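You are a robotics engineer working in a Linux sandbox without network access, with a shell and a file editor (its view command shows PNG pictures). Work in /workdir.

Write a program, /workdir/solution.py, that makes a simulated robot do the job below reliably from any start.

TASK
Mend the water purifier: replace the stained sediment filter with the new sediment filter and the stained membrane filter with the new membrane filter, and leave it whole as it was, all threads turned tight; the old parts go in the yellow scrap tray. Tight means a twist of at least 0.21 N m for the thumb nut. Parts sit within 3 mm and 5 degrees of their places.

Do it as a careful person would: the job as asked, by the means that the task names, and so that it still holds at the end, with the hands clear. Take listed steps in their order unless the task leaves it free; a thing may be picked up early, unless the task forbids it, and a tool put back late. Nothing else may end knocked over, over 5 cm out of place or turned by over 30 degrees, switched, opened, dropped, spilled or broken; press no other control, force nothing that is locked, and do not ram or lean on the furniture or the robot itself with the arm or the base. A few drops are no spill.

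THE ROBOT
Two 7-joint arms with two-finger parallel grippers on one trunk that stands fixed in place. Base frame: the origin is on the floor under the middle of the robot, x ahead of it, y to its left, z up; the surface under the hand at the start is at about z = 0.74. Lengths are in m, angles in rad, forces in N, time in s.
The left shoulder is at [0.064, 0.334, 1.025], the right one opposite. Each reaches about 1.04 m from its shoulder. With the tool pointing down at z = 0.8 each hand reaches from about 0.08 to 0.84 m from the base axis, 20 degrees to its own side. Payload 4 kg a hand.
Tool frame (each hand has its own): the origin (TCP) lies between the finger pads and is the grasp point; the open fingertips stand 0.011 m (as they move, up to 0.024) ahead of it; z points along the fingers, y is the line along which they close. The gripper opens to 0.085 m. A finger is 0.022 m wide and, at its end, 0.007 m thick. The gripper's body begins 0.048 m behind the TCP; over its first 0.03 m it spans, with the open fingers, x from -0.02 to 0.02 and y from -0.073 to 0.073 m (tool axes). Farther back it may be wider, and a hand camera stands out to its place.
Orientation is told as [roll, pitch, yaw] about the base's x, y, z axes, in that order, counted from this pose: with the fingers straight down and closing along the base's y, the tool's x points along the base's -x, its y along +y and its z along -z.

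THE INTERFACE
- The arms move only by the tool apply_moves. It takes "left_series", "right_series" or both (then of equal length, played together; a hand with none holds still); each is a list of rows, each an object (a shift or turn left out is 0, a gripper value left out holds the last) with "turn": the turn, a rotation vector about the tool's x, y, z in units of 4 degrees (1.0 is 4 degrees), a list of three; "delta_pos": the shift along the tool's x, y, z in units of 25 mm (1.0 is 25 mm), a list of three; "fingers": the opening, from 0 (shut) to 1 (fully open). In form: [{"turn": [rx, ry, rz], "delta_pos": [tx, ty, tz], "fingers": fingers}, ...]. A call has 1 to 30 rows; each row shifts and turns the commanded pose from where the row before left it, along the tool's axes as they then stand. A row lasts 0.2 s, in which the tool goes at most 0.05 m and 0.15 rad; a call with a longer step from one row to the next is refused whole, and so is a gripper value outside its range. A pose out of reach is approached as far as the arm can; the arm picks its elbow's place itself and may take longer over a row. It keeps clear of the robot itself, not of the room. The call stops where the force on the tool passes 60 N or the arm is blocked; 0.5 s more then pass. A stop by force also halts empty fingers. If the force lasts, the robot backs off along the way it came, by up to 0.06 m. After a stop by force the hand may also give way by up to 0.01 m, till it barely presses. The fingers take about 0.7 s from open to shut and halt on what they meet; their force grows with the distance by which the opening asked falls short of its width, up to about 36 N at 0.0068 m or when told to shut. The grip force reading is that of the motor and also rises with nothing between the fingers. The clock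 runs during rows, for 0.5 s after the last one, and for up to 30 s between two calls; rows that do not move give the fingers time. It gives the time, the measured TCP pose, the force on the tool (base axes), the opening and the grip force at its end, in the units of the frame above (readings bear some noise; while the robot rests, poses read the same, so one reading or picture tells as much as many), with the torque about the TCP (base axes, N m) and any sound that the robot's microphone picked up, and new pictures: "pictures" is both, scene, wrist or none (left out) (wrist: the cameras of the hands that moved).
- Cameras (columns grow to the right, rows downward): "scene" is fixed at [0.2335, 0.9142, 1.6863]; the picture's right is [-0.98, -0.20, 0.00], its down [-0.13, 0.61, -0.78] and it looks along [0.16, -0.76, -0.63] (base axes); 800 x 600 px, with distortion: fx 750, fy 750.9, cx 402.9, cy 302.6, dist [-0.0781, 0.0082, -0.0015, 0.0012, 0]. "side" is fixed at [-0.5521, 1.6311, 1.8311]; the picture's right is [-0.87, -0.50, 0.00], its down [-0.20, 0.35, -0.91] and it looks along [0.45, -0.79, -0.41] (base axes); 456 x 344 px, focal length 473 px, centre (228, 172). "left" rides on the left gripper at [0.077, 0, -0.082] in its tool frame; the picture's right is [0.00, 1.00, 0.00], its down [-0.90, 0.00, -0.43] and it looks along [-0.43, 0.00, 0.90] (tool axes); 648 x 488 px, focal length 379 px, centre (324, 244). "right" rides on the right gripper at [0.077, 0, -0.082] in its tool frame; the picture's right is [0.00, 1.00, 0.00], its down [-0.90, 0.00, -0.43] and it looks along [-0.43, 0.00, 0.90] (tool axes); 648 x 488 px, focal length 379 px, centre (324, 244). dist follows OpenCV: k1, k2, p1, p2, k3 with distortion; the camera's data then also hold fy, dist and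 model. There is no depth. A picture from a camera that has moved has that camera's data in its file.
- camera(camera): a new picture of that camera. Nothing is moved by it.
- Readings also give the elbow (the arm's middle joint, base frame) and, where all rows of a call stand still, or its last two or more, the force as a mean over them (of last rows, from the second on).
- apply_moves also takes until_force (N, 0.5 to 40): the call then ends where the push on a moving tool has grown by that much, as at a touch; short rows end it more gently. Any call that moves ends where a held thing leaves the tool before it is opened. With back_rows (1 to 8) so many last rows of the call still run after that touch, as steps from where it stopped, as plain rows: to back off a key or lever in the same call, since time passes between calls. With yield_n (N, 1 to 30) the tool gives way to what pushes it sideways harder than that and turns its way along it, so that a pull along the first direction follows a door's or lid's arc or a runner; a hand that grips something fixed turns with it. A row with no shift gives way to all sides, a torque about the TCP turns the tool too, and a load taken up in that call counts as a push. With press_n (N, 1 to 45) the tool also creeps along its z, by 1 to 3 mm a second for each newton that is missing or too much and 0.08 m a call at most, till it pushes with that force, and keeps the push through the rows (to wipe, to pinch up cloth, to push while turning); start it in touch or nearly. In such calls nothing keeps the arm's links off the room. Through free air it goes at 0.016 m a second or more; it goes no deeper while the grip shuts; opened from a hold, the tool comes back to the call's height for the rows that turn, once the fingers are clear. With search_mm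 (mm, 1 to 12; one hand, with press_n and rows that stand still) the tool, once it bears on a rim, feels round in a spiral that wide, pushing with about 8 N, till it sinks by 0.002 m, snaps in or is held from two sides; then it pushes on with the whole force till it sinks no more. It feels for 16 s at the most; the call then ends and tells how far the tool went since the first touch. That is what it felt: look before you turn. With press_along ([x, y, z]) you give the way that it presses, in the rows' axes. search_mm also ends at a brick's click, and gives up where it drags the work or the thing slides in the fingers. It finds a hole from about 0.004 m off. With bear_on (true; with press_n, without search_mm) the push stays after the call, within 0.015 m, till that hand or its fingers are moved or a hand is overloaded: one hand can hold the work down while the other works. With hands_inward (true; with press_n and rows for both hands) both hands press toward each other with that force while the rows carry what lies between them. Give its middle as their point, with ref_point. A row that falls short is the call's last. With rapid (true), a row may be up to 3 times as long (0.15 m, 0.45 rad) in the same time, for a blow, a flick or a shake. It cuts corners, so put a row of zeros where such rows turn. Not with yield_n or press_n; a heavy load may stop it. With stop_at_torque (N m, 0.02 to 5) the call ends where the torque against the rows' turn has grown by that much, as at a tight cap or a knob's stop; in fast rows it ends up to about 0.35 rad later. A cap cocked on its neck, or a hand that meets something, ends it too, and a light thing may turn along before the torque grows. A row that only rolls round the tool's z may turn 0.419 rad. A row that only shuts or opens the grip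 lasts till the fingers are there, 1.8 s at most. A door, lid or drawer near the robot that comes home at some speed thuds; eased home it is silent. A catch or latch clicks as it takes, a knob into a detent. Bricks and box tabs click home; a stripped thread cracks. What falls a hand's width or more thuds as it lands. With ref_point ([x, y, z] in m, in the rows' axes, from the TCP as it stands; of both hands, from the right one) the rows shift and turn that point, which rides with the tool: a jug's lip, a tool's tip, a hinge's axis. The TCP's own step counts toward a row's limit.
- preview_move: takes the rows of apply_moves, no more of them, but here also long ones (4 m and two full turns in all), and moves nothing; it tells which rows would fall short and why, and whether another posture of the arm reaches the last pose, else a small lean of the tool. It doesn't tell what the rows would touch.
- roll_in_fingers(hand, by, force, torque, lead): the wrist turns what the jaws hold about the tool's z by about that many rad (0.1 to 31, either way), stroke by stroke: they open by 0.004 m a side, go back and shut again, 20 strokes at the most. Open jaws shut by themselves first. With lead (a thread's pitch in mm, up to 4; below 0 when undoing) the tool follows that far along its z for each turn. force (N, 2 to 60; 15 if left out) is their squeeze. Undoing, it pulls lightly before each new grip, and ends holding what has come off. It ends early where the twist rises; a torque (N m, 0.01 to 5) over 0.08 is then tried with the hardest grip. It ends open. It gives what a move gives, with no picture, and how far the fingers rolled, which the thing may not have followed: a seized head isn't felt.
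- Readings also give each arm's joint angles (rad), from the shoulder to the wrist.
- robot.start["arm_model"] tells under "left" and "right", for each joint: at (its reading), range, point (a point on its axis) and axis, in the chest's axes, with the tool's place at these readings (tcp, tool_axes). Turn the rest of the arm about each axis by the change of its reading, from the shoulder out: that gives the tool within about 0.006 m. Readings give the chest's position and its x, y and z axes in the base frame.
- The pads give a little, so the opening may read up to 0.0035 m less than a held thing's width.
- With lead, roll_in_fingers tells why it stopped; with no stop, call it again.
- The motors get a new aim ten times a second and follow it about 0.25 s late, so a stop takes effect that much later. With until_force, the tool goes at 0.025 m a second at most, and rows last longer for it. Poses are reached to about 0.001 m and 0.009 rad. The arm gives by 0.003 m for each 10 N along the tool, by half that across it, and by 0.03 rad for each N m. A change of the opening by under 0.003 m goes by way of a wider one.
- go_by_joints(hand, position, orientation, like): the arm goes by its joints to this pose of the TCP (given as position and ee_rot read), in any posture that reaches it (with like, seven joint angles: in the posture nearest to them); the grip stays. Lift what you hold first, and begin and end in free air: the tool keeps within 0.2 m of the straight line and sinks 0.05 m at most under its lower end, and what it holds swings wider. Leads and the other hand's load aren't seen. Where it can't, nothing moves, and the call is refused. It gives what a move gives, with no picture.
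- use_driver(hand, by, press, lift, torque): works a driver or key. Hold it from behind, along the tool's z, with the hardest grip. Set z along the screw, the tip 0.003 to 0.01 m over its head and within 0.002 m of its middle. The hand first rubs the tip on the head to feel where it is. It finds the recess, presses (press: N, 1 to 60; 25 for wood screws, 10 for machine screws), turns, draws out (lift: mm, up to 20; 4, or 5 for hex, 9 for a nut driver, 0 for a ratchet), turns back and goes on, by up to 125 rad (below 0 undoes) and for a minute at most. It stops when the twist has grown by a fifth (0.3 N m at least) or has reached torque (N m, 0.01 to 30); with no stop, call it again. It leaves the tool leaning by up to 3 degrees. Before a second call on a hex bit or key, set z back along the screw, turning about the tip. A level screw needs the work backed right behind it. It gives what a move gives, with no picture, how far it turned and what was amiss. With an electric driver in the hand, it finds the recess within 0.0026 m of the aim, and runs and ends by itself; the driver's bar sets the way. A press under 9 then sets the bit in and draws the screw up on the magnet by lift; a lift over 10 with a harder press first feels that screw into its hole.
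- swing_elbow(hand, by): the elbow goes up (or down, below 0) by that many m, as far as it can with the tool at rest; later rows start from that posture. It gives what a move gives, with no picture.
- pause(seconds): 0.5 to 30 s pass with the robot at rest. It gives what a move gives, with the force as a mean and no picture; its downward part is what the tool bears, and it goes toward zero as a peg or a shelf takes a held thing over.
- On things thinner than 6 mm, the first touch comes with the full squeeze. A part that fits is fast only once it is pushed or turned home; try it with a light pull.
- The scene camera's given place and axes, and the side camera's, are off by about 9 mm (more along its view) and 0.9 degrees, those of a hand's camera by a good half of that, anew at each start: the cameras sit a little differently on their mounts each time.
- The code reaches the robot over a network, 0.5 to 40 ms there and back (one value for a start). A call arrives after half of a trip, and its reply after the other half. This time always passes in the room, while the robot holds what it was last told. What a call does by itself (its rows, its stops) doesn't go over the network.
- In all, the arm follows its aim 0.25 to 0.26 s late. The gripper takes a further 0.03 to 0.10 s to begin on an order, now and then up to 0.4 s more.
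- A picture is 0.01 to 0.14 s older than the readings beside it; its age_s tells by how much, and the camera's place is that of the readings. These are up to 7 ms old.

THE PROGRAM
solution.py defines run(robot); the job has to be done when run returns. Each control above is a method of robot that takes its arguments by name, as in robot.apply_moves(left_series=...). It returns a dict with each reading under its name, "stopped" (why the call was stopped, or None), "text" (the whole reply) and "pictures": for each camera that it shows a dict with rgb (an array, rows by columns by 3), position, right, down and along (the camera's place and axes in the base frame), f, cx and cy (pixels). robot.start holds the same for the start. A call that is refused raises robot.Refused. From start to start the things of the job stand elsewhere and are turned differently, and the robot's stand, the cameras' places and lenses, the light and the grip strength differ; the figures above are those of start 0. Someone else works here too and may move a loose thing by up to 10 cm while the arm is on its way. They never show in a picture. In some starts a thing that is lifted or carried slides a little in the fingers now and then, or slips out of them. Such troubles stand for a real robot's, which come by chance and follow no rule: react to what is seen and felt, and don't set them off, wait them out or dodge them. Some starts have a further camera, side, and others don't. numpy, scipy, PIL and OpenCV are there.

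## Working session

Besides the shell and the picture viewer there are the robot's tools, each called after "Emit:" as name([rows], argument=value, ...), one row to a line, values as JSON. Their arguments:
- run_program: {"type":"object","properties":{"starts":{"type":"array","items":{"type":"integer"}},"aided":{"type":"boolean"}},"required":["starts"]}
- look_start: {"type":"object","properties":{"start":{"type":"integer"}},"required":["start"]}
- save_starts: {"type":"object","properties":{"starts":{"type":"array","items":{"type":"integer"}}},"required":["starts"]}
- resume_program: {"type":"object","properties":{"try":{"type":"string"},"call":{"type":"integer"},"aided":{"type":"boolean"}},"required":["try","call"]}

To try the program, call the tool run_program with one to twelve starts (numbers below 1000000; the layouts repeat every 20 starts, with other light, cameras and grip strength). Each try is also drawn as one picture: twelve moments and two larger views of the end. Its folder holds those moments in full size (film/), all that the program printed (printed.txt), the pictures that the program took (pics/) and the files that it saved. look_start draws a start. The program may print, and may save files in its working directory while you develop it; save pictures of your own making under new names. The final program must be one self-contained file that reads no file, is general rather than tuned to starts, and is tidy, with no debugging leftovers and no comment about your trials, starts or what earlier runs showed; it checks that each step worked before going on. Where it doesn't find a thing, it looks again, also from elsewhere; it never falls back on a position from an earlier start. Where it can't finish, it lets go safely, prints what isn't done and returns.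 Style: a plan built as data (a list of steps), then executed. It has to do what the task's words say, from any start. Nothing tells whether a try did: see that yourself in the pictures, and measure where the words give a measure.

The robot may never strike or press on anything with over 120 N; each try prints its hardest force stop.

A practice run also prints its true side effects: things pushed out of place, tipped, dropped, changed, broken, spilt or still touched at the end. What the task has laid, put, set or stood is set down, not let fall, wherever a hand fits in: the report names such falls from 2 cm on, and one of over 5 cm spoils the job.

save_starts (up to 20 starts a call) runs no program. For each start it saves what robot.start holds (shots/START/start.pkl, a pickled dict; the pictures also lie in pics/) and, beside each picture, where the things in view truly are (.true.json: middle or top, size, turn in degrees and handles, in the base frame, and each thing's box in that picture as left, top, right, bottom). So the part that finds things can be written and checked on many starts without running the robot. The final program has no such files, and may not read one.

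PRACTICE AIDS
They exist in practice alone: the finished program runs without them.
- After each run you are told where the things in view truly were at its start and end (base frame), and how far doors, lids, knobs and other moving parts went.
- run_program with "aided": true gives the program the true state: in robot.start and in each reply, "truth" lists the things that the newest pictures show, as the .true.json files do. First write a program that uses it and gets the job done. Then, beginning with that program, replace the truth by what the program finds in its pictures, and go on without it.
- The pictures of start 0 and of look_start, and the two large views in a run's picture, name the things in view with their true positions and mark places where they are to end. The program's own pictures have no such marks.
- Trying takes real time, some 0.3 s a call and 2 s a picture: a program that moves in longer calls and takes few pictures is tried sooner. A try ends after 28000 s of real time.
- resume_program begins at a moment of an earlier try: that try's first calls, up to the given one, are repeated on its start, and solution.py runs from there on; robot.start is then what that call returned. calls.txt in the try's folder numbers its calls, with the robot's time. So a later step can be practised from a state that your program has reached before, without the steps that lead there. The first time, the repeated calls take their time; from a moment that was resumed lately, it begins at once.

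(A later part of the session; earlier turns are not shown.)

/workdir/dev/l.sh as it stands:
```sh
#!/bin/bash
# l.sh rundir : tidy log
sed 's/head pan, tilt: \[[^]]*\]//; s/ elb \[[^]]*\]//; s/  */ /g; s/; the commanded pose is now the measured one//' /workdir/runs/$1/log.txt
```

Emit:
run_program(starts=[140,141,142,143,144,145,146,147,148,149,150,151])

```text
start 140: the program ran to its end; ended at 1437 s after 858 calls; force stops 0; side effects: none; picture: runs/041_start140/film.png
truly, at the start (base frame, m): purifier base middle [0.449, -0.055, 0.829], turned -128.0 degrees; sediment filter middle [0.43, 0.191, 0.816], turned -139.0 degrees; carbon filter middle [0.473, -0.025, 0.846], turned -128.0 degrees; membrane filter middle [0.532, 0.203, 0.816], turned -15.0 degrees; polishing filter middle [0.379, -0.144, 0.846], turned -128.0 degrees; clamp plate middle [0.449, -0.055, 0.912], turned -128.0 degrees; link pipe middle [0.496, 0.005, 0.923], turned -128.0 degrees; link pipe middle [0.402, -0.115, 0.923], turned -128.0 degrees; thumb nut middle [0.548, 0.071, 0.914], turned -128.0 degrees; thumb nut middle [0.35, -0.181, 0.914], turned -128.0 degrees; stained sediment filter middle [0.52, 0.035, 0.846], turned -128.0 degrees; stained membrane filter middle [0.426, -0.085, 0.846], turned -128.0 degrees; scrap top [0.482, -0.359, 0.744], turned -97.0 degrees
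truly, at the end (base frame, m): purifier base middle [0.45, -0.055, 0.829], turned -128.0 degrees; sediment filter middle [0.52, 0.035, 0.846], turned -147.0 degrees; carbon filter middle [0.473, -0.025, 0.846], turned -128.0 degrees; membrane filter middle [0.426, -0.085, 0.846], turned -52.0 degrees; polishing filter middle [0.379, -0.144, 0.846], turned -128.0 degrees; clamp plate middle [0.449, -0.055, 0.912], turned -128.0 degrees; link pipe middle [0.497, 0.005, 0.923], turned -128.0 degrees; link pipe middle [0.403, -0.115, 0.923], turned -128.0 degrees; thumb nut middle [0.548, 0.071, 0.914], turned -66.0 degrees; thumb nut middle [0.351, -0.181, 0.914], turned -52.0 degrees; stained sediment filter middle [0.436, -0.352, 0.82], turned -105.0 degrees; stained membrane filter middle [0.53, -0.365, 0.82], turned -135.0 degrees; orange gas can middle [0.41, 0.425, 0.805], turned -90.0 degrees; green battery middle [0.355, 0.36, 0.765], turned -90.0 degrees; pot support middle [0.333, 0.535, 0.764], turned 0.0 degrees; gas knob middle [0.315, 0.425, 0.749], turned -20.0 degrees
1437 The purifier is mended.

start 141: the program ran to its end; ended at 1503 s after 855 calls; force stops 0; side effects: none; picture: runs/041_start141/film.png
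truly, at the start (base frame, m): purifier base middle [0.518, -0.078, 0.829], turned -156.0 degrees; sediment filter middle [0.366, 0.105, 0.816], turned 93.0 degrees; carbon filter middle [0.552, -0.063, 0.846], turned -156.0 degrees; membrane filter middle [0.513, 0.149, 0.816], turned -25.0 degrees; polishing filter middle [0.414, -0.124, 0.846], turned -156.0 degrees; clamp plate middle [0.518, -0.078, 0.912], turned -156.0 degrees; link pipe middle [0.587, -0.047, 0.923], turned -156.0 degrees; link pipe middle [0.448, -0.109, 0.923], turned -156.0 degrees; thumb nut middle [0.664, -0.013, 0.914], turned -156.0 degrees; thumb nut middle [0.371, -0.143, 0.914], turned -156.0 degrees; stained sediment filter middle [0.622, -0.032, 0.846], turned -156.0 degrees; stained membrane filter middle [0.483, -0.093, 0.846], turned -156.0 degrees; scrap top [0.489, -0.3, 0.744], turned -85.0 degrees; yellow scrap tray middle [0.489, -0.3, 0.762], turned -85.0 degrees
truly, at the end (base frame, m): purifier base middle [0.518, -0.078, 0.829], turned -156.0 degrees; sediment filter middle [0.623, -0.032, 0.846], turned -3.0 degrees; carbon filter middle [0.552, -0.063, 0.846], turned -156.0 degrees; membrane filter middle [0.483, -0.093, 0.846], turned -90.0 degrees; polishing filter middle [0.413, -0.125, 0.846], turned -156.0 degrees; clamp plate middle [0.518, -0.078, 0.912], turned -156.0 degrees; link pipe middle [0.587, -0.048, 0.923], turned -156.0 degrees; link pipe middle [0.448, -0.109, 0.923], turned -156.0 degrees; thumb nut middle [0.664, -0.013, 0.914], turned -88.0 degrees; thumb nut middle [0.371, -0.143, 0.914], turned -144.0 degrees; stained sediment filter middle [0.442, -0.306, 0.82], turned -105.0 degrees; stained membrane filter middle [0.537, -0.297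, 0.82], turned -121.0 degrees; scrap top [0.489, -0.3, 0.744], turned -85.0 degrees; orange gas can middle [0.46, 0.425, 0.805], turned -90.0 degrees; green battery middle [0.405, 0.36, 0.765], turned -90.0 degrees; gas knob middle [0.365, 0.425, 0.749], turned -20.0 degrees
1503 The purifier is mended.

start 142: the program ran to its end; ended at 1387 s after 795 calls; force stops 0; side effects: none; picture: runs/041_start142/film.png
truly, at the start (base frame, m): purifier base middle [0.42, -0.062, 0.829], turned -86.0 degrees; sediment filter middle [0.584, -0.053, 0.816], turned -85.0 degrees; carbon filter middle [0.417, -0.024, 0.846], turned -86.0 degrees; membrane filter middle [0.607, 0.123, 0.816], turned -86.0 degrees; polishing filter middle [0.428, -0.175, 0.846], turned -86.0 degrees; clamp plate middle [0.42, -0.062, 0.912], turned -86.0 degrees; link pipe middle [0.414, 0.014, 0.923], turned -86.0 degrees; link pipe middle [0.426, -0.137, 0.923], turned -86.0 degrees; thumb nut middle [0.407, 0.098, 0.914], turned -86.0 degrees; thumb nut middle [0.432, -0.221, 0.914], turned -86.0 degrees; stained sediment filter middle [0.411, 0.052, 0.846], turned -86.0 degrees; stained membrane filter middle [0.423, -0.099, 0.846], turned -86.0 degrees; scrap top [0.434, -0.374, 0.744], turned -99.0 degrees; yellow scrap tray middle [0.434, -0.374, 0.762], turned -99.0 degrees; yellow spark button middle [0.38, 0.295, 0.753], turned -90.0 degrees
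truly, at the end (base frame, m): purifier base middle [0.428, -0.078, 0.829], turned -88.0 degrees; sediment filter middle [0.423, 0.036, 0.846], turned -113.0 degrees; carbon filter middle [0.426, -0.04, 0.846], turned -88.0 degrees; membrane filter middle [0.43, -0.115, 0.846], turned -69.0 degrees; polishing filter middle [0.432, -0.192, 0.846], turned -88.0 degrees; clamp plate middle [0.428, -0.077, 0.912], turned -88.0 degrees; link pipe middle [0.425, -0.002, 0.923], turned -88.0 degrees; link pipe middle [0.431, -0.153, 0.923], turned -88.0 degrees; thumb nut middle [0.421, 0.082, 0.914], turned -89.0 degrees; thumb nut middle [0.434, -0.238, 0.914], turned -102.0 degrees; stained sediment filter middle [0.48, -0.382, 0.82], turned -120.0 degrees; stained membrane filter middle [0.385, -0.367, 0.82], turned -150.0 degrees; scrap top [0.434, -0.374, 0.744], turned -99.0 degrees; orange gas can middle [0.46, 0.425, 0.805], turned -90.0 degrees; green battery middle [0.405, 0.36, 0.765], turned -90.0 degrees; gas knob middle [0.365, 0.425, 0.749], turned -20.0 degrees
293 unscrew: the purifier is not where it was
1387 The purifier is mended.

start 143: the program ran to its end; ended at 1529 s after 836 calls; force stops 0; side effects: none; picture: runs/041_start143/film.png
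truly, at the start (base frame, m): purifier base middle [0.463, -0.129, 0.829], turned -131.0 degrees; sediment filter middle [0.258, -0.034, 0.816], turned 173.0 degrees; carbon filter middle [0.488, -0.101, 0.846], turned -131.0 degrees; membrane filter middle [0.304, 0.128, 0.816], turned -134.0 degrees; polishing filter middle [0.389, -0.216, 0.846], turned -131.0 degrees; clamp plate middle [0.463, -0.129, 0.912], turned -131.0 degrees; link pipe middle [0.513, -0.072, 0.923], turned -131.0 degrees; link pipe middle [0.414, -0.187, 0.923], turned -131.0 degrees; thumb nut middle [0.568, -0.008, 0.914], turned -131.0 degrees; thumb nut middle [0.359, -0.251, 0.914], turned -131.0 degrees; stained sediment filter middle [0.538, -0.043, 0.846], turned -131.0 degrees; stained membrane filter middle [0.439, -0.158, 0.846], turned -131.0 degrees; scrap top [0.467, -0.42, 0.744], turned -95.0 degrees; black can cover middle [0.5, 0.255, 0.762], turned -90.0 degrees; blue lock grip middle [0.375, 0.24, 0.752], turned -90.0 degrees
truly, at the end (base frame, m): purifier base middle [0.464, -0.129, 0.829], turned -131.0 degrees; sediment filter middle [0.539, -0.043, 0.846], turned 118.0 degrees; carbon filter middle [0.488, -0.1, 0.846], turned -131.0 degrees; membrane filter middle [0.44, -0.158, 0.846], turned 140.0 degrees; polishing filter middle [0.39, -0.216, 0.846], turned -131.0 degrees; clamp plate middle [0.464, -0.129, 0.912], turned -131.0 degrees; link pipe middle [0.513, -0.072, 0.923], turned -131.0 degrees; link pipe middle [0.415, -0.187, 0.923], turned -131.0 degrees; thumb nut middle [0.568, -0.008, 0.914], turned -177.0 degrees; thumb nut middle [0.359, -0.251, 0.914], turned -124.0 degrees; stained sediment filter middle [0.515, -0.425, 0.82], turned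 -123.0 degrees; stained membrane filter middle [0.419, -0.415, 0.82], turned -135.0 degrees; scrap top [0.467, -0.42, 0.744], turned -95.0 degrees; orange gas can middle [0.36, 0.375, 0.805], turned -90.0 degrees
291 lay_aside: the first nut slipped out of the fingers
1347 put_in: the second pipe does not go into its place
1529 The purifier is mended.

start 144: the program ran to its end; ended at 1298 s after 714 calls; force stops 0; side effects: none; picture: runs/041_start144/film.png
truly, at the start (base frame, m): purifier base middle [0.52, -0.16, 0.829], turned -105.0 degrees; sediment filter middle [0.364, -0.157, 0.816], turned -22.0 degrees; carbon filter middle [0.53, -0.123, 0.846], turned -105.0 degrees; membrane filter middle [0.33, -0.006, 0.816], turned 20.0 degrees; polishing filter middle [0.49, -0.27, 0.846], turned -105.0 degrees; clamp plate middle [0.52, -0.16, 0.912], turned -105.0 degrees; link pipe middle [0.54, -0.086, 0.923], turned -105.0 degrees; link pipe middle [0.5, -0.233, 0.923], turned -105.0 degrees; thumb nut middle [0.562, -0.005, 0.914], turned -105.0 degrees; thumb nut middle [0.478, -0.314, 0.914], turned -105.0 degrees; stained sediment filter middle [0.55, -0.05, 0.846], turned -105.0 degrees; stained membrane filter middle [0.51, -0.196, 0.846], turned -105.0 degrees; scrap top [0.484, -0.456, 0.744], turned -83.0 degrees; purifier leaflet middle [0.752, -0.117, 0.873], turned -85.0 degrees; black can cover middle [0.5, 0.205, 0.762], turned -90.0 degrees
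truly, at the end (base frame, m): purifier base middle [0.52, -0.16, 0.829], turned -105.0 degrees; sediment filter middle [0.55, -0.049, 0.846], turned -50.0 degrees; carbon filter middle [0.53, -0.123, 0.846], turned -105.0 degrees; membrane filter middle [0.51, -0.197, 0.846], turned -26.0 degrees; polishing filter middle [0.49, -0.27, 0.846], turned -105.0 degrees; clamp plate middle [0.52, -0.159, 0.912], turned -105.0 degrees; link pipe middle [0.54, -0.086, 0.923], turned -105.0 degrees; link pipe middle [0.5, -0.233, 0.923], turned -105.0 degrees; thumb nut middle [0.562, -0.005, 0.914], turned -83.0 degrees; thumb nut middle [0.477, -0.314, 0.914], turned -112.0 degrees; stained sediment filter middle [0.533, -0.451, 0.82], turned -121.0 degrees; stained membrane filter middle [0.436, -0.461, 0.82], turned -150.0 degrees; scrap top [0.484, -0.456, 0.744], turned -83.0 degrees; orange gas can middle [0.36, 0.325, 0.805], turned -90.0 degrees; gas knob middle [0.265, 0.325, 0.749], turned -20.0 degrees; green battery middle [0.305, 0.26, 0.765], turned -90.0 degrees
1298 The purifier is mended.

start 145: the program ran to its end; ended at 1406 s after 753 calls; force stops 0; side effects: none; picture: runs/041_start145/film.png
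truly, at the start (base frame, m): purifier base middle [0.491, -0.079, 0.829], turned -97.0 degrees; sediment filter middle [0.41, 0.231, 0.816], turned 1.0 degrees; carbon filter middle [0.495, -0.041, 0.846], turned -97.0 degrees; membrane filter middle [0.593, 0.203, 0.816], turned -111.0 degrees; polishing filter middle [0.477, -0.192, 0.846], turned -97.0 degrees; clamp plate middle [0.491, -0.079, 0.912], turned -97.0 degrees; link pipe middle [0.499, -0.003, 0.923], turned -97.0 degrees; link pipe middle [0.482, -0.154, 0.923], turned -97.0 degrees; thumb nut middle [0.509, 0.08, 0.914], turned -97.0 degrees; thumb nut middle [0.472, -0.238, 0.914], turned -97.0 degrees; stained sediment filter middle [0.504, 0.034, 0.846], turned -97.0 degrees; stained membrane filter middle [0.486, -0.117, 0.846], turned -97.0 degrees; scrap top [0.485, -0.368, 0.744], turned -83.0 degrees; yellow scrap tray middle [0.485, -0.368, 0.762], turned -83.0 degrees; yellow spark button middle [0.33, 0.295, 0.753], turned -90.0 degrees; blue lock grip middle [0.425, 0.29, 0.752], turned -90.0 degrees
truly, at the end (base frame, m): purifier base middle [0.489, -0.079, 0.829], turned -97.0 degrees; sediment filter middle [0.504, 0.034, 0.846], turned 27.0 degrees; carbon filter middle [0.494, -0.041, 0.846], turned -97.0 degrees; membrane filter middle [0.485, -0.117, 0.846], turned -103.0 degrees; polishing filter middle [0.476, -0.192, 0.846], turned -97.0 degrees; clamp plate middle [0.49, -0.079, 0.912], turned -97.0 degrees; link pipe middle [0.499, -0.004, 0.923], turned -97.0 degrees; link pipe middle [0.48, -0.154, 0.923], turned -97.0 degrees; thumb nut middle [0.509, 0.08, 0.914], turned -36.0 degrees; thumb nut middle [0.47, -0.238, 0.914], turned 44.0 degrees; stained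 sediment filter middle [0.437, -0.374, 0.82], turned -120.0 degrees; stained membrane filter middle [0.532, -0.361, 0.82], turned -120.0 degrees; scrap top [0.485, -0.368, 0.744], turned -83.0 degrees; orange gas can middle [0.41, 0.425, 0.805], turned -90.0 degrees; green battery middle [0.355, 0.36, 0.765], turned -90.0 degrees; pot support middle [0.333, 0.535, 0.764], turned 0.0 degrees
1406 The purifier is mended.

start 146: the program ran to its end; ended at 1469 s after 824 calls; force stops 0; side effects: none; picture: runs/041_start146/film.png
truly, at the start (base frame, m): purifier base middle [0.57, -0.176, 0.829], turned -58.0 degrees; sediment filter middle [0.365, -0.027, 0.816], turned -127.0 degrees; carbon filter middle [0.549, -0.144, 0.846], turned -58.0 degrees; membrane filter middle [0.599, 0.056, 0.816], turned -176.0 degrees; polishing filter middle [0.63, -0.272, 0.846], turned -58.0 degrees; clamp plate middle [0.57, -0.176, 0.912], turned -58.0 degrees; link pipe middle [0.529, -0.112, 0.923], turned -58.0 degrees; link pipe middle [0.61, -0.24, 0.923], turned -58.0 degrees; thumb nut middle [0.484, -0.041, 0.914], turned -58.0 degrees; thumb nut middle [0.655, -0.311, 0.914], turned -58.0 degrees; stained sediment filter middle [0.509, -0.08, 0.846], turned -58.0 degrees; stained membrane filter middle [0.59, -0.208, 0.846], turned -58.0 degrees; scrap top [0.535, -0.459, 0.744], turned -96.0 degrees; blue lock grip middle [0.475, 0.19, 0.752], turned -90.0 degrees
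truly, at the end (base frame, m): purifier base middle [0.57, -0.176, 0.829], turned -58.0 degrees; sediment filter middle [0.51, -0.08, 0.846], turned -125.0 degrees; carbon filter middle [0.55, -0.144, 0.846], turned -58.0 degrees; membrane filter middle [0.591, -0.208, 0.846], turned -159.0 degrees; polishing filter middle [0.63, -0.272, 0.846], turned -58.0 degrees; clamp plate middle [0.57, -0.175, 0.912], turned -58.0 degrees; link pipe middle [0.53, -0.112, 0.923], turned -58.0 degrees; link pipe middle [0.611, -0.24, 0.923], turned -58.0 degrees; thumb nut middle [0.484, -0.04, 0.914], turned -14.0 degrees; thumb nut middle [0.655, -0.311, 0.914], turned 3.0 degrees; stained sediment filter middle [0.487, -0.454, 0.82], turned -120.0 degrees; stained membrane filter middle [0.583, -0.463, 0.82], turned -45.0 degrees; scrap top [0.535, -0.459, 0.744], turned -96.0 degrees; orange gas can middle [0.46, 0.325, 0.805], turned -90.0 degrees; pot support middle [0.383, 0.435, 0.764], turned 0.0 degrees; pot support middle [0.383, 0.485, 0.764], turned 0.0 degrees
1042 screw_on: the first nut is not where it was
1344 put_in: the purifier is not where it was
1469 The purifier is mended.

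start 147: the program ran to its end; ended at 1459 s after 831 calls; force stops 0; side effects: none; picture: runs/041_start147/film.png
truly, at the start (base frame, m): purifier base middle [0.479, -0.105, 0.829], turned -131.0 degrees; sediment filter middle [0.467, 0.116, 0.816], turned 9.0 degrees; carbon filter middle [0.504, -0.076, 0.846], turned -131.0 degrees; membrane filter middle [0.507, 0.203, 0.816], turned -37.0 degrees; polishing filter middle [0.405, -0.191, 0.846], turned -131.0 degrees; clamp plate middle [0.479, -0.105, 0.912], turned -131.0 degrees; link pipe middle [0.528, -0.047, 0.923], turned -131.0 degrees; link pipe middle [0.429, -0.163, 0.923], turned -131.0 degrees; thumb nut middle [0.583, 0.016, 0.914], turned -131.0 degrees; thumb nut middle [0.375, -0.226, 0.914], turned -131.0 degrees; stained sediment filter middle [0.553, -0.018, 0.846], turned -131.0 degrees; stained membrane filter middle [0.454, -0.134, 0.846], turned -131.0 degrees; scrap top [0.425, -0.392, 0.744], turned -92.0 degrees; yellow scrap tray middle [0.425, -0.392, 0.762], turned -92.0 degrees; blue lock grip middle [0.425, 0.29, 0.752], turned -90.0 degrees; black can cover middle [0.55, 0.305, 0.762], turned -90.0 degrees
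truly, at the end (base frame, m): purifier base middle [0.479, -0.105, 0.829], turned -131.0 degrees; sediment filter middle [0.554, -0.019, 0.846], turned -31.0 degrees; carbon filter middle [0.504, -0.076, 0.846], turned -131.0 degrees; membrane filter middle [0.454, -0.134, 0.846], turned -121.0 degrees; polishing filter middle [0.404, -0.191, 0.846], turned -131.0 degrees; clamp plate middle [0.479, -0.105, 0.912], turned -131.0 degrees; link pipe middle [0.529, -0.048, 0.923], turned -131.0 degrees; link pipe middle [0.43, -0.163, 0.923], turned -131.0 degrees; thumb nut middle [0.583, 0.016, 0.914], turned -70.0 degrees; thumb nut middle [0.374, -0.226, 0.914], turned -43.0 degrees; stained sediment filter middle [0.472, -0.393, 0.82], turned -120.0 degrees; stained membrane filter middle [0.377, -0.391, 0.82], turned -135.0 degrees; scrap top [0.425, -0.392, 0.744], turned -92.0 degrees; orange gas can middle [0.41, 0.425, 0.805], turned -90.0 degrees; green battery middle [0.355, 0.36, 0.765], turned -90.0 degrees; pot support middle [0.333, 0.535, 0.764], turned 0.0 degrees
1398 put_in: the first pipe is not where it was
1459 The purifier is mended.

start 148: the program ran to its end; ended at 1349 s after 788 calls; force stops 0; side effects: none; picture: runs/041_start148/film.png
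truly, at the start (base frame, m): purifier base middle [0.432, -0.001, 0.829], turned -87.0 degrees; sediment filter middle [0.273, 0.015, 0.816], turned 71.0 degrees; carbon filter middle [0.429, 0.037, 0.846], turned -87.0 degrees; membrane filter middle [0.598, -0.089, 0.816], turned 170.0 degrees; polishing filter middle [0.438, -0.115, 0.846], turned -87.0 degrees; clamp plate middle [0.432, -0.001, 0.912], turned -87.0 degrees; link pipe middle [0.427, 0.075, 0.923], turned -87.0 degrees; link pipe middle [0.436, -0.077, 0.923], turned -87.0 degrees; thumb nut middle [0.422, 0.159, 0.914], turned -87.0 degrees; thumb nut middle [0.441, -0.161, 0.914], turned -87.0 degrees; stained sediment filter middle [0.425, 0.113, 0.846], turned -87.0 degrees; stained membrane filter middle [0.434, -0.039, 0.846], turned -87.0 degrees; scrap top [0.48, -0.36, 0.744], turned -100.0 degrees; blue lock grip middle [0.425, 0.29, 0.752], turned -90.0 degrees; yellow spark button middle [0.33, 0.295, 0.753], turned -90.0 degrees; black can cover middle [0.55, 0.305, 0.762], turned -90.0 degrees
truly, at the end (base frame, m): purifier base middle [0.432, -0.001, 0.829], turned -87.0 degrees; sediment filter middle [0.426, 0.113, 0.846], turned 29.0 degrees; carbon filter middle [0.43, 0.037, 0.846], turned -87.0 degrees; membrane filter middle [0.435, -0.038, 0.846], turned 128.0 degrees; polishing filter middle [0.438, -0.115, 0.846], turned -87.0 degrees; clamp plate middle [0.433, 0.0, 0.912], turned -87.0 degrees; link pipe middle [0.428, 0.075, 0.923], turned -87.0 degrees; link pipe middle [0.437, -0.077, 0.923], turned -87.0 degrees; thumb nut middle [0.423, 0.159, 0.914], turned -54.0 degrees; thumb nut middle [0.441, -0.161, 0.914], turned -87.0 degrees; stained sediment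 filter middle [0.432, -0.352, 0.82], turned -105.0 degrees; stained membrane filter middle [0.528, -0.367, 0.82], turned -60.0 degrees; orange gas can middle [0.41, 0.425, 0.805], turned -90.0 degrees; green battery middle [0.355, 0.36, 0.765], turned -90.0 degrees; pot support middle [0.333, 0.535, 0.764], turned 0.0 degrees; gas knob middle [0.315, 0.425, 0.749], turned -20.0 degrees
1349 The purifier is mended.

start 149: the program ran to its end; ended at 1431 s after 787 calls; force stops 0; side effects: none; picture: runs/041_start149/film.png
truly, at the start (base frame, m): purifier base middle [0.413, -0.071, 0.829], turned -59.0 degrees; sediment filter middle [0.354, 0.172, 0.816], turned -88.0 degrees; carbon filter middle [0.393, -0.038, 0.846], turned -59.0 degrees; membrane filter middle [0.46, 0.204, 0.816], turned 21.0 degrees; polishing filter middle [0.473, -0.168, 0.846], turned -59.0 degrees; clamp plate middle [0.413, -0.071, 0.912], turned -59.0 degrees; link pipe middle [0.374, -0.006, 0.923], turned -59.0 degrees; link pipe middle [0.453, -0.135, 0.923], turned -59.0 degrees; thumb nut middle [0.33, 0.066, 0.914], turned -59.0 degrees; thumb nut middle [0.497, -0.207, 0.914], turned -59.0 degrees; stained sediment filter middle [0.354, 0.027, 0.846], turned -59.0 degrees; stained membrane filter middle [0.433, -0.103, 0.846], turned -59.0 degrees; scrap top [0.488, -0.367, 0.744], turned -102.0 degrees; blue lock grip middle [0.425, 0.29, 0.752], turned -90.0 degrees; black can cover middle [0.55, 0.305, 0.762], turned -90.0 degrees; yellow spark button middle [0.33, 0.295, 0.753], turned -90.0 degrees
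truly, at the end (base frame, m): purifier base middle [0.413, -0.071, 0.829], turned -59.0 degrees; sediment filter middle [0.354, 0.027, 0.846], turned -96.0 degrees; carbon filter middle [0.393, -0.038, 0.846], turned -59.0 degrees; membrane filter middle [0.433, -0.104, 0.846], turned 53.0 degrees; polishing filter middle [0.473, -0.168, 0.846], turned -59.0 degrees; clamp plate middle [0.413, -0.07, 0.912], turned -59.0 degrees; link pipe middle [0.374, -0.006, 0.923], turned -59.0 degrees; link pipe middle [0.453, -0.136, 0.923], turned -59.0 degrees; thumb nut middle [0.33, 0.066, 0.914], turned 28.0 degrees; thumb nut middle [0.497, -0.207, 0.914], turned -9.0 degrees; stained sediment filter middle [0.442, -0.357, 0.82], turned -75.0 degrees; stained membrane filter middle [0.536, -0.378, 0.82], turned -33.0 degrees; orange gas can middle [0.41, 0.425, 0.805], turned -90.0 degrees; green battery middle [0.355, 0.36, 0.765], turned -90.0 degrees; pot support middle [0.333, 0.535, 0.764], turned 0.0 degrees; gas knob middle [0.315, 0.425, 0.749], turned -20.0 degrees
497 lay_aside: the clamp plate slipped out of the fingers
1368 put_in: the first pipe is not where it was
1431 The purifier is mended.

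start 150: the program ran to its end; ended at 1484 s after 806 calls; force stops 0; side effects: none; picture: runs/041_start150/film.png
truly, at the start (base frame, m): purifier base middle [0.528, -0.059, 0.829], turned -123.0 degrees; sediment filter middle [0.373, 0.222, 0.816], turned -87.0 degrees; carbon filter middle [0.549, -0.027, 0.846], turned -123.0 degrees; membrane filter middle [0.333, -0.123, 0.816], turned -177.0 degrees; polishing filter middle [0.465, -0.154, 0.846], turned -123.0 degrees; clamp plate middle [0.528, -0.059, 0.912], turned -123.0 degrees; link pipe middle [0.57, 0.005, 0.923], turned -123.0 degrees; link pipe middle [0.486, -0.122, 0.923], turned -123.0 degrees; thumb nut middle [0.616, 0.075, 0.914], turned -123.0 degrees; thumb nut middle [0.44, -0.193, 0.914], turned -123.0 degrees; stained sediment filter middle [0.591, 0.036, 0.846], turned -123.0 degrees; stained membrane filter middle [0.507, -0.091, 0.846], turned -123.0 degrees; scrap top [0.487, -0.363, 0.744], turned -84.0 degrees; yellow scrap tray middle [0.487, -0.363, 0.762], turned -84.0 degrees
truly, at the end (base frame, m): purifier base middle [0.528, -0.059, 0.829], turned -123.0 degrees; sediment filter middle [0.591, 0.036, 0.846], turned -121.0 degrees; carbon filter middle [0.549, -0.027, 0.846], turned -123.0 degrees; membrane filter middle [0.507, -0.092, 0.846], turned 135.0 degrees; polishing filter middle [0.465, -0.154, 0.846], turned -123.0 degrees; clamp plate middle [0.529, -0.059, 0.912], turned -123.0 degrees; link pipe middle [0.57, 0.004, 0.923], turned -123.0 degrees; link pipe middle [0.486, -0.123, 0.923], turned -123.0 degrees; thumb nut middle [0.616, 0.075, 0.914], turned 109.0 degrees; thumb nut middle [0.44, -0.193, 0.914], turned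 -164.0 degrees; stained sediment filter middle [0.44, -0.368, 0.82], turned -120.0 degrees; stained membrane filter middle [0.535, -0.358, 0.82], turned -113.0 degrees; scrap top [0.487, -0.363, 0.744], turned -84.0 degrees; orange gas can middle [0.41, 0.425, 0.805], turned -90.0 degrees; green battery middle [0.355, 0.36, 0.765], turned -90.0 degrees; pot support middle [0.333, 0.535, 0.764], turned 0.0 degrees
1484 The purifier is mended.

start 151: the program ran to its end; ended at 1300 s after 663 calls; force stops 0; side effects: none; picture: runs/041_start151/film.png
truly, at the start (base frame, m): purifier base middle [0.458, -0.09, 0.829], turned -96.0 degrees; sediment filter middle [0.327, -0.145, 0.816], turned 152.0 degrees; carbon filter middle [0.462, -0.052, 0.846], turned -96.0 degrees; membrane filter middle [0.288, 0.173, 0.816], turned -133.0 degrees; polishing filter middle [0.447, -0.204, 0.846], turned -96.0 degrees; clamp plate middle [0.458, -0.09, 0.912], turned -96.0 degrees; link pipe middle [0.466, -0.015, 0.923], turned -96.0 degrees; link pipe middle [0.451, -0.166, 0.923], turned -96.0 degrees; thumb nut middle [0.474, 0.069, 0.914], turned -96.0 degrees; thumb nut middle [0.442, -0.249, 0.914], turned -96.0 degrees; stained sediment filter middle [0.47, 0.023, 0.846], turned -96.0 degrees; stained membrane filter middle [0.454, -0.128, 0.846], turned -96.0 degrees; scrap top [0.413, -0.397, 0.744], turned -89.0 degrees; blue lock grip middle [0.425, 0.29, 0.752], turned -90.0 degrees; black can cover middle [0.55, 0.305, 0.762], turned -90.0 degrees; yellow spark button middle [0.33, 0.295, 0.753], turned -90.0 degrees
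truly, at the end (base frame, m): purifier base middle [0.458, -0.09, 0.829], turned -96.0 degrees; sediment filter middle [0.469, 0.023, 0.846], turned 116.0 degrees; carbon filter middle [0.462, -0.052, 0.846], turned -96.0 degrees; membrane filter middle [0.454, -0.128, 0.846], turned 176.0 degrees; polishing filter middle [0.446, -0.203, 0.846], turned -96.0 degrees; clamp plate middle [0.458, -0.089, 0.912], turned -96.0 degrees; link pipe middle [0.351, -0.017, 0.755], turned -105.0 degrees; link pipe middle [0.658, -0.323, 0.755], turned -120.0 degrees; thumb nut middle [0.466, 0.083, 0.784], turned 23.0 degrees; thumb nut middle [0.441, -0.249, 0.915], turned 50.0 degrees; stained sediment filter middle [0.364, -0.398, 0.82], turned -75.0 degrees; stained membrane filter middle [0.46, -0.396, 0.82], turned -136.0 degrees; scrap top [0.413, -0.397, 0.744], turned -89.0 degrees; orange gas can middle [0.41, 0.425, 0.805], turned -90.0 degrees; green battery middle [0.355, 0.36, 0.765], turned -90.0 degrees; pot support middle [0.333, 0.535, 0.764], turned 0.0 degrees
959 screw_on: the first nut slipped out of the fingers
1030 screw_on: the right hand met something on its way down
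1040 screw_on: the first nut is not where it was
1075 screw_on: the first nut is not where it was
1110 screw_on: the first nut is not where it was
1146 screw_on: the first nut is not where it was
1183 screw_on: the first nut is not where it was
1219 screw_on: the first nut is not where it was
1253 screw_on: the first nut is not where it was
1289 screw_on: the first nut is not where it was
1300 Not done: screw_on first nut; tighten first nut; tighten second nut 0.45; tighten first nut 0.45; put_in second pipe; put_in first pipe; withdraw
```

View /workdir/runs/041_start151/film.png

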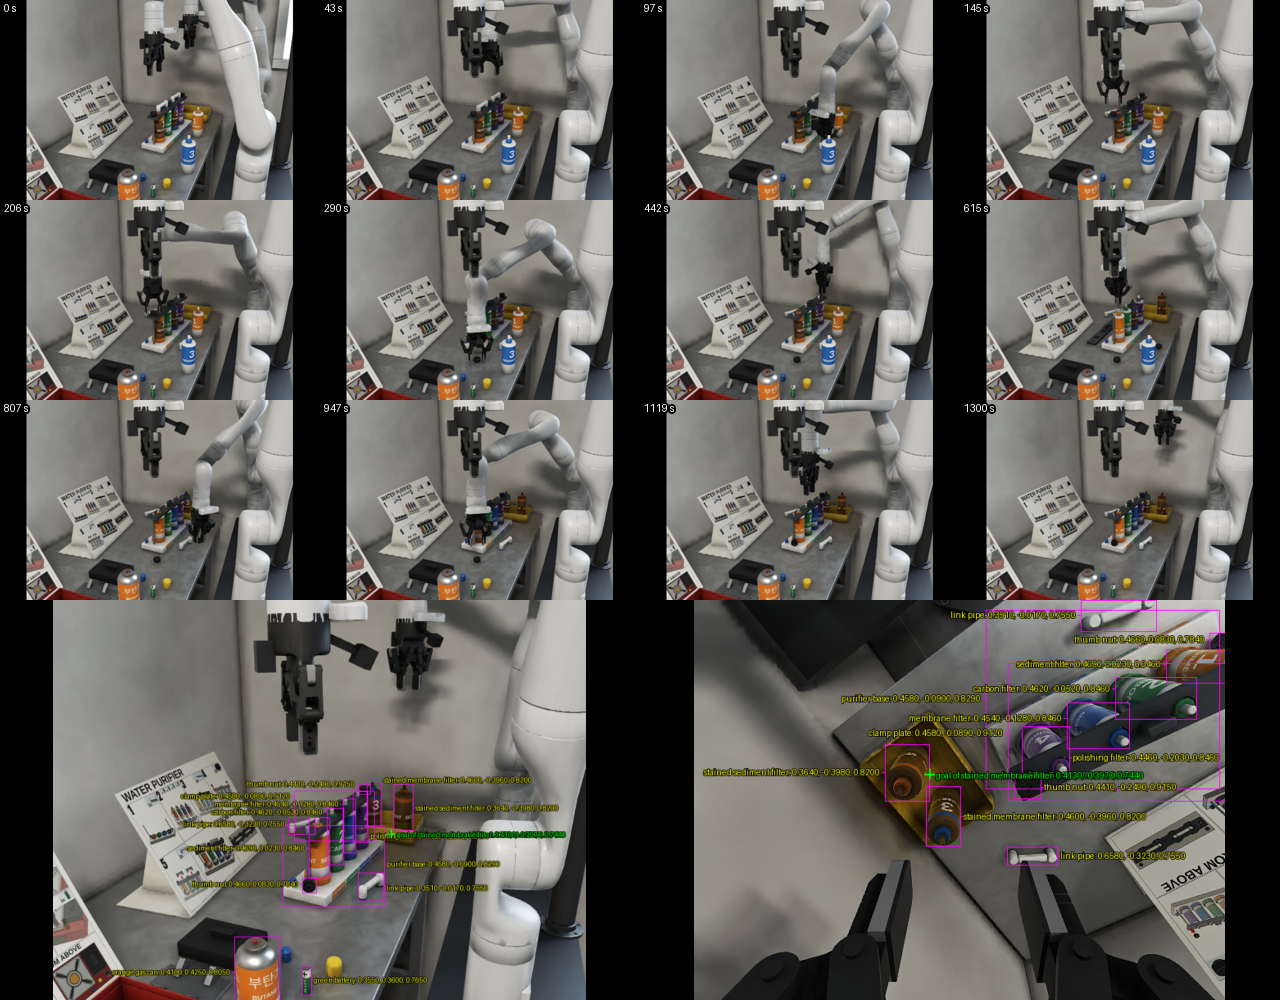

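```bash
cd /workdir && dev/l.sh 041_start151 | awk '$2>925 && $2<1080' | cut -c1-230 | grep -v "fit .* sup 0.[0-2]" | head -90; ls runs/041_start151/pics | tail -40 | tr '\n' ' '
```

```text
 519 925.1 r grip [ 441.2 -250.5 933.2] rot [-0.002, -0.002, 1.595] F [-0.2, 0.9, -0.3] M [0.02, 0.01, -0.02] w 0.0439
 520 927.3 r rows6 [ 443.4 -249.6 932.9] rot [0.0, 0.0, -2.299] F [0.1, -0.4, -0.4] M [0.01, 0.0, -0.02] w 0.0439
 521 928.2 r grip [ 442.2 -248.1 933.2] rot [0.0, 0.0, -2.299] F [-2.8, 1.4, 0.0] M [0.02, 0.07, 0.0] w 0.0284
 522 929.1 r rows2 stop_at_torque=0.12 [ 442.3 -248.6 933.1] rot [-0.002, -0.002, -2.618] F [-3.3, 0.4, 1.9] M [-0.01, -0.04, -0.02] w 0.0281
 523 930.6 r rows6 until_force=3.5 [ 442.3 -248.6 933.1] rot [0.0, -0.002, -2.62] F [-0.9, 0.7, 0.3] M [-0.05, -0.05, 0.02] w 0.0281 FORCE
 524 931.4 r rows1 [ 442.3 -248.6 933.1] rot [0.002, -0.002, -2.619] F [-2.8, 1.6, -2.5] M [-0.13, -0.1, -0.01] w 0.0281
 525 932.3 r grip [ 443.7 -249.3 934.3] rot [0.002, 0.0, -2.619] F [0.1, -0.7, -0.2] M [-0.03, -0.01, 0.0] w 0.044
 526 933.4 r rows3 [ 441.6 -248.5 990.1] rot [0.002, 0.0, -2.619] F [0.7, -0.1, 0.4] M [0.01, -0.03, -0.02] w 0.044
 526 933.4 STEP 14 screw_on first nut cpu 37
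 527 936.6 r joints [433. -45.3 988.6] rot [0.0, -0.003, -1.901] F [0.0, -0.2, -0.3] M [-0.01, -0.02, 0.0] w 0.044
 528 939.0 r joints [424.2 156.7 988.2] rot [-0.003, 0.002, -1.047] F [0.0, 0.8, -0.4] M [0.0, 0.04, -0.01] w 0.044
 529 939.8 r grip [424.2 156.7 987.7] rot [-0.003, 0.004, -1.049] F [-0.3, 1.0, -0.4] M [0.04, 0.01, -0.02] w 0.044
 531 940.8 LOOK right 
 531 940.8 fit first nut sup 1.00 moved [ 0. 0. -0.] at [424.1 156.8 740. ] -60.0 
 532 947.4 r rows30 until_force=5 [424.1 156.9 840.8] rot [-0.003, 0.004, -1.049] F [-0.9, -0.3, 0.3] M [-0.01, 0.04, -0.01] w 0.044
 533 949.1 r rows6 until_force=5 [424.2 156.3 811.1] rot [-0.003, 0.004, -1.049] F [-0.4, -0.7, -0.8] M [0.02, -0.01, -0.01] w 0.044
 535 950.1 LOOK right 
 535 950.1 fit first nut sup 0.98 moved [-0.1 0.2 -0. ] at [424. 156.9 740. ] -60.0 
 535 950.1 fit first nut sup 0.98 moved [ 0. -0. -0.] at [424.1 156.9 740. ] -60.0 
 536 951.0 r rows1 [424.2 156.6 811.5] rot [-0.003, 0.004, -1.049] F [0.4, -0.1, -0.6] M [-0.01, -0.02, -0.01] w 0.044
 537 953.5 r rows10 until_force=5 [424.9 157.6 767.3] rot [-0.003, 0.004, -1.049] F [-0.9, -0.1, 1.2] M [0.01, 0.02, -0.02] w 0.044
 538 954.6 r grip [425.1 157.5 767.3] rot [-0.003, 0.004, -1.049] F [-0.5, -1.0, -0.4] M [0.01, -0.01, 0.0] w 0.0276
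 539 956.6 r rows7 until_force=12 [424.9 157.1 796.7] rot [-0.003, 0.002, -1.049] F [0.2, -0.6, 0.0] M [0.02, 0.0, 0.01] w 0.0276
 540 958.7 r rows8 [423.7 157.4 988.2] rot [-0.002, 0.004, -1.049] F [0.7, -0.2, 0.7] M [-0.01, 0.04, -0.03] w 0.0 heard: thud
 540 958.7 PRINT screw_on: the first nut slipped out of the fingers
 541 959.8 r grip [423.9 157.5 988.2] rot [-0.002, 0.004, -1.049] F [0.4, 0.2, -0.4] M [-0.01, -0.01, 0.01] w 0.0439
 542 960.5 r rows1 [423.8 157.3 988.1] rot [0.005, -0.007, -1.049] F [-0.4, -0.9, -0.2] M [0.02, 0.01, -0.02] w 0.0439
 543 964.1 r joints [ 353.9 155.8 1039.5] rot [0.0, 0.003, 0.031] F [0.3, 0.5, 0.1] M [0.02, -0.03, 0.02] w 0.0439
 545 965.1 LOOK right 
 546 970.6 r joints [ 414.1 212.8 1039.1] rot [-0.002, -0.001, -1.569] F [-0.8, 0.1, 0.4] M [0.02, 0.05, -0.01] w 0.0439
 548 971.7 LOOK right 
 549 976.6 r joints [ 491.9 153.6 1040.1] rot [-0.004, -0.002, 3.115] F [0.9, -0.3, -0.1] M [0.0, -0.01, -0.02] w 0.0439
 551 977.6 LOOK right 
 551 977.6 fit first nut sup 0.35 moved [-1.7 1.8 -0. ] at [332.3 276.8 740. ] -60.1 
 551 977.6 fit first nut sup 0.34 moved [ -4.3 3.3 -13.9] at [332.7 278.3 734.1] -59.8 
 551 977.6 fit first nut sup 0.58 moved [-1.8 -5.1 -4. ] at [467.2 77.9 771. ] -59.9 
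 551 977.6 fit first nut sup 0.52 moved [ -4.2 -15. -11.6] at [485.8 68. 893.4] -60.7 
 551 977.6 fit first nut' sup 0.42 moved [-4.2 -2.8 0. ] at [332.8 275.2 740. ] 75.4 
 551 977.6 fit first nut' sup 0.32 moved [ 5.7 0.1 -0. ] at [492.7 263.1 740. ] -92.6 
 551 977.6 fit first nut' sup 0.32 moved [-8.6 -3.7 -5.7] at [325.4 271.3 742.3] -126.8 
 551 977.6 fit first nut' sup 0.34 moved [ 3.3 1.1 -12. ] at [493.3 264.1 736. ] -92.2 
 551 977.6 fit first nut' sup 0.40 moved [ 2. 1.5 -7.1] at [468. 81.5 767.9] 75.8 
 551 977.6 fit first nut' sup 0.51 moved [ -4.7 -7.6 -14.1] at [464.3 75.4 890.9] -65.9 
 551 977.6 fit first nut'' sup 0.30 moved [ -3.5 3.7 -10.3] at [330.5 278.7 737.7] -60.1 
 551 977.6 fit first nut'' sup 0.34 moved [ 0.5 3. -4.2] at [490.5 269. 743.8] -60.5 
 551 977.6 fit first nut'' sup 0.56 moved [-1.6 1. 1.8] at [467.4 78. 776.8] -60.2 
 551 977.6 fit first nut'' sup 0.46 moved [ -1.3 -10.2 -5. ] at [464.7 72.8 900. ] -60.4 
 551 977.6 fit first nut'' sup 0.49 moved [ 3.7 -4.3 -6.9] at [454.7 48.7 898.1] -56.4 
 552 995.7 r joints [ 397.8 85.7 1040.3] rot [0.002, 0.002, -0.114] F [-0.5, -0.9, -1.0] M [-0.02, -0.02, 0.0] w 0.0439
 554 996.7 LOOK right 
 555 1002.2 r joints [ 477.3 147.2 1039.7] rot [-0.002, -0.002, -1.711] F [0.0, -0.3, -0.9] M [-0.02, -0.02, 0.0] w 0.0439
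 557 1003.2 LOOK right 
 558 1008.0 r joints [ 537. 66.2 1040.5] rot [0.002, 0.0, 2.974] F [0.7, 0.1, 0.0] M [-0.02, 0.04, 0.01] w 0.0439
 560 1009.0 LOOK right 
 560 1009.0 fit first nut sup 0.44 moved [-0.1 1.4 -5.5] at [473.9 71.1 899.5] -95.8 
 560 1009.0 fit first nut sup 0.67 moved [-2. 1.6 -2.3] at [464. 78.6 772.7] -58.9 
 560 1009.0 fit first nut' sup 0.52 moved [-2.7 2.9 -5.7] at [463.3 82.9 769.3] 129.5 
 560 1009.0 fit first nut' sup 0.37 moved [8.5 1. 9.9] at [474.5 9. 914.9] -139.0 
 560 1009.0 fit first nut' sup 0.52 moved [-5.6 -0.2 -5. ] at [466.4 70.8 900. ] 175.6 
 560 1009.0 fit first nut'' sup 0.60 moved [0.6 0.4 2.3] at [466.6 77.4 777.3] -60.5 
 560 1009.0 fit first nut'' sup 0.40 moved [-1.6 -0.3 0.6] at [473.4 70.7 905.6] -60.1 
 561 1024.7 r joints [471.9 79.4 988.2] rot [0.002, 0.002, -1.297] F [0.8, 0.1, 0.2] M [0.0, 0.01, 0.0] w 0.0439
 562 1025.4 r grip [472. 79.4 987.9] rot [0.002, 0.002, -1.298] F [0.0, 0.5, -0.3] M [0.0, 0.01, -0.04] w 0.0439
 564 1026.4 LOOK right 
 564 1026.4 fit first nut sup 0.66 moved [ 1. 0.2 -0.3] at [465. 78.8 772.4] -58.9 
 565 1029.9 r rows29 until_force=5 [472.1 79.5 926.8] rot [0.0, 0.0, -1.298] F [-0.9, -1.1, 0.4] M [-0.03, 0.04, 0.04] w 0.0444 FORCE
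 565 1029.9 PRINT screw_on: the right hand met something on its way down
 566 1031.1 r rows3 [473.6 80.4 989.8] rot [0.002, 0.002, -1.298] F [0.2, -0.4, -0.4] M [0.02, -0.01, -0.03] w 0.0441
 567 1037.9 r joints [473.2 79.8 988.1] rot [-0.002, 0.0, -3.138] F [0.2, -0.8, -0.8] M [0.01, 0.0, 0.01] w 0.0441
 568 1038.7 r grip [473.1 79.8 988.1] rot [-0.002, 0.0, -3.138] F [-0.7, 0.0, -0.1] M [0.02, -0.02, -0.02] w 0.0441
 570 1039.7 LOOK right 
 570 1039.7 PRINT screw_on: the first nut is not where it was
 571 1049.0 r joints [ 396.1 86.6 1039.5] rot [0.002, 0.0, -0.114] F [0.2, 0.3, 0.3] M [-0.02, -0.01, 0.03] w 0.0441
 573 1050.0 LOOK right 
 574 1055.5 r joints [ 474.8 148.3 1040.2] rot [-0.005, 0.002, -1.705] F [-0.1, -0.2, 0.2] M [0.02, 0.0, -0.01] w 0.0441
 576 1056.5 LOOK right 
 577 1061.3 r joints [ 533.9 67.4 1040. ] rot [0.0, 0.0, 2.976] F [-0.6, -0.4, 0.7] M [-0.01, -0.01, 0.03] w 0.0441
 579 1062.3 LOOK right 
 579 1062.3 fit first nut sup 0.32 moved [-0.1 1.5 -5.4] at [473.9 71.2 899.6] -95.7 
 579 1062.3 fit first nut sup 0.65 moved [-0.9 -3.1 -2.9] at [465.1 76.9 772.1] -59.0 
 579 1062.3 fit first nut sup 0.46 moved [-1.3 0.6 -5.5] at [473.7 71.6 899.5] -59.0 
 579 1062.3 fit first nut' sup 0.32 moved [ 1.5 17. -21.5] at [431.5 292. 726.5] 70.2 
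 579 1062.3 fit first nut' sup 0.62 moved [ 0.7 4.5 -4.7] at [469.7 84.5 770.3] -119.8 
 579 1062.3 fit first nut' sup 0.46 moved [-3.5 -4.7 -9.1] at [471.5 69.3 895.9] -137.9 
 579 1062.3 fit first nut'' sup 0.62 moved [ 1. -2.3 2.5] at [467. 77.7 777.5] -59.5 
 579 1062.3 fit first nut'' sup 0.43 moved [-1.7 0.3 0.5] at [473.3 71.3 905.5] -59.0 
 580 1073.2 r joints [470.3 81.9 988.2] rot [0.0, -0.002, -3.101] F [-0.5, -0.1, -0.1] M [-0.01, 0.0, 0.0] w 0.0441
 581 1073.9 r grip [470.6 81.7 988.1] rot [0.002, -0.003, -3.101] F [-0.2, 0.4, -0.1] M [0.01, -0.01, -0.01] w 0.0441
 583 1074.9 LOOK right 
 583 1074.9 PRINT screw_on: the first nut is not where it was
654_right.json 654_right.png 657_right.json 657_right.png 660_right.json 660_right.png 664_right.json 664_right.png 667_right.json 667_right.png 670_right.json 670_right.png 673_right.json 673_right.png 678_right.json 678_right.png 681_right.json 681_right.png 684_right.json 684_right.png 687_right.json 687_right.png 691_right.json 691_right.png 694_right.json 694_right.png 697_right.json 697_right.png 700_right.json 700_right.png 705_right.json 705_right.png 708_right.json 708_right.png 711_right.json 711_right.png 714_right.json 714_right.png 718_right.json 718_right.png 
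```

```bash
cd /workdir && for d in $(grep -l "slipped out" runs/*/log.txt | xargs -n1 dirname | xargs -n1 basename); do echo "== $d"; dev/l.sh $d | grep -B2 -m1 "slipped out" | cut -c1-170; dev/l.sh $d | grep -A400 -m1 "slipped out" | grep " fit " | awk '{for(i=1;i<=NF;i++) if($i=="sup") s=$(i+1); if (s>0.6) print}' | head -2 | cut -c1-150; done
```

```text
== 014_start0
 391 701.9 l rows7 until_force=12 [531.1 202.9 885.8] rot [0.002, -0.002, 1.569] F [0.1, 0.5, -2.2] M [0.02, -0.02, 0.02] w 0.0515
 392 704.8 l rows8 [ 531.3 201.9 1076.6] rot [-0.002, 0.0, 1.567] F [-0.7, -0.1, 0.1] M [0.0, 0.01, 0.0] w 0.0 heard: thud stopped in row 8 (left hand): the held thing le
 392 704.8 PRINT put_in: the new membrane filter slipped out of the fingers
 476 865.2 fit clamp plate sup 0.80 moved [-0.7 -0.1 0. ] at [287.4 83.9 740. ] -90.6 err [-1.6 0.9 -0. ] -0.6 tilt 0
 507 926.8 fit scrap tray sup 0.69 moved [ 0.1 -2.1 -0. ] at [ 482.3 -360.8 740. ] 83.8 err [ 0.3 -1.8 18.5] 0.8 tilt None
== 022_start32
 46 100.3 fit new sediment filter sup 0.71 moved [-0.2 -0.3 0. ] at [ 577.4 -163.2 740. ] -4.3 err [ 0.4 -0.2 -0.5] 0.0 tilt 0
 47 104.0 r rows17 [ 496.3 -225. 836.1] rot [0.0, 0.002, -1.574] F [0.1, 1.4, -1.2] M [-0.02, 0.0, -0.03] w 0.0 heard: thud stopped in row 15 (right hand): the held thing
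 47 104.0 PRINT lay_aside: the first pipe slipped out of the fingers
 56 118.9 fit purifier sup 0.78 moved [-0. -0. 0.] at [ 377.7 -205.9 740. ] -90.2 err [ 0.7 -0.9 -0. ] -0.2 tilt 0
 59 121.5 fit purifier sup 0.85 moved [-0.1 0.1 0. ] at [ 377.7 -205.8 740. ] -90.2 err [ 0.7 -0.8 -0. ] -0.2 tilt 0
== 022_start37
 43 89.2 fit new membrane filter sup 0.81 moved [ 1.8 -0.9 0. ] at [573.8 80.6 740. ] 17.7 err [ 1.8 -1.4 -0.5] 0.0 tilt 0
 44 93.5 r rows17 [414.7 129.3 794.2] rot [0.0, 0.003, -1.046] F [0.1, 0.0, 0.1] M [0.0, 0.01, -0.02] w 0.0 
 44 93.5 PRINT lay_aside: the first pipe slipped out of the fingers
 50 104.0 fit first pipe sup 0.69 moved [14.7 7.8 -0. ] at [ 795.7 -143.2 740. ] -92.8 err [ 371.7 70.8 -168.5] -7.8 tilt 0
 54 110.2 fit purifier sup 0.79 moved [-0.5 -0.1 -0. ] at [ 417. -138.3 740. ] -84.5 err [ 0. -0.3 -0. ] 0.5 tilt 0
== 026_start1
 342 654.2 r rows7 until_force=12 [518.3 -77. 963.4] rot [0.0, -0.002, -2.724] F [-0.2, 0.1, -2.0] M [0.01, -0.02, 0.01] w 0.0122
 343 655.3 r rows2 [518.6 -78.2 999. ] rot [0.0, -0.004, -2.724] F [0.1, 0.3, 0.1] M [0.01, 0.03, 0.01] w 0.0001
 343 655.3 PRINT drop: the clamp plate slipped out of the fingers
 362 700.4 fit new sediment filter sup 0.65 moved [-4.4 -5.7 0. ] at [361.7 99.3 740. ] -0.0 err [-4.3 -5.7 0. ] 0.0 tilt 0
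 362 700.4 fit new membrane filter sup 0.72 moved [-2.3 -4.5 -0. ] at [510.2 144.8 740. ] 0.0 err [-2.8 -4.2 -0. ] 0.0 tilt 0
== 039_start1
 115 216.1 LOOK right held second pipe err [-0.6 -0.5 -1. ] 0.0 tilt 0
 116 218.5 r rows30 until_force=5 [ 700. -414.3 949.4] rot [0.002, 0.002, 3.142] F [-0.2, -0.2, -0.5] M [0.03, 0.0, 0.02] w 0.0 heard: thud stopped in row 10 (right hand)
 116 218.5 PRINT push: the second pipe slipped out of the fingers
 128 242.1 fit second pipe sup 0.64 moved [5.1 0.6 0. ] at [ 699.1 -414.4 740. ] -178.3 err [-0.9 0.6 -0.4] -0.3 tilt 0
 128 242.1 fit second pipe sup 0.77 moved [ 3.8 -8.8 -6.8] at [ 700.8 -417.8 741.2] -177.7 err [ 0.2 -0.5 0.5] 0.3 tilt 0
== 041_start143
 145 290.4 r rows6 until_force=5 [406.3 110.7 808.5] rot [-0.002, 0.002, -2.88] F [0.6, 0.7, 0.6] M [0.01, 0.02, 0.01] w 0.0203
 146 291.4 r rows30 until_force=3 [407. 111. 805.3] rot [-0.002, 0.002, -2.88] F [0.3, -0.2, -0.1] M [-0.01, -0.02, 0.02] w 0.0001 stopped in row 3 (right hand): the held
 146 291.4 PRINT lay_aside: the first nut slipped out of the fingers
 158 317.6 fit first nut sup 0.99 moved [-3.1 2.9 -0. ] at [405.9 109.9 740. ] -165.0 
 158 317.6 fit first nut sup 0.99 moved [-0.8 -0.9 -8.5] at [405.2 109.1 739.5] -164.9 
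== 041_start149
 263 495.3 r grip [414.2 -71.1 932.8] rot [0.002, 0.004, -1.023] F [0.6, -0.6, 0.5] M [-0.02, -0.02, 0.0] w 0.012 
 264 497.2 r rows7 until_force=12 [414.4 -70.5 963.4] rot [0.002, 0.005, -1.023] F [0.1, 0.2, 0.2] M [0.0, 0.0, 0.0] w 0.0 
 264 497.2 PRINT lay_aside: the clamp plate slipped out of the fingers
 280 535.4 fit purifier sup 0.74 moved [-0. -0.5 -0. ] at [413.8 -71.2 740. ] -58.5 
 283 537.9 fit purifier sup 0.81 moved [-0.2 0.1 -0. ] at [413.6 -71.1 740. ] -58.5 
== 041_start151
 539 956.6 r rows7 until_force=12 [424.9 157.1 796.7] rot [-0.003, 0.002, -1.049] F [0.2, -0.6, 0.0] M [0.02, 0.0, 0.01] w 0.0276
 540 958.7 r rows8 [423.7 157.4 988.2] rot [-0.002, 0.004, -1.049] F [0.7, -0.2, 0.7] M [-0.01, 0.04, -0.03] w 0.0 heard: thud
 540 958.7 PRINT screw_on: the first nut slipped out of the fingers
 560 1009.0 fit first nut sup 0.67 moved [-2. 1.6 -2.3] at [464. 78.6 772.7] -58.9 
 564 1026.4 fit first nut sup 0.66 moved [ 1. 0.2 -0.3] at [465. 78.8 772.4] -58.9 
```

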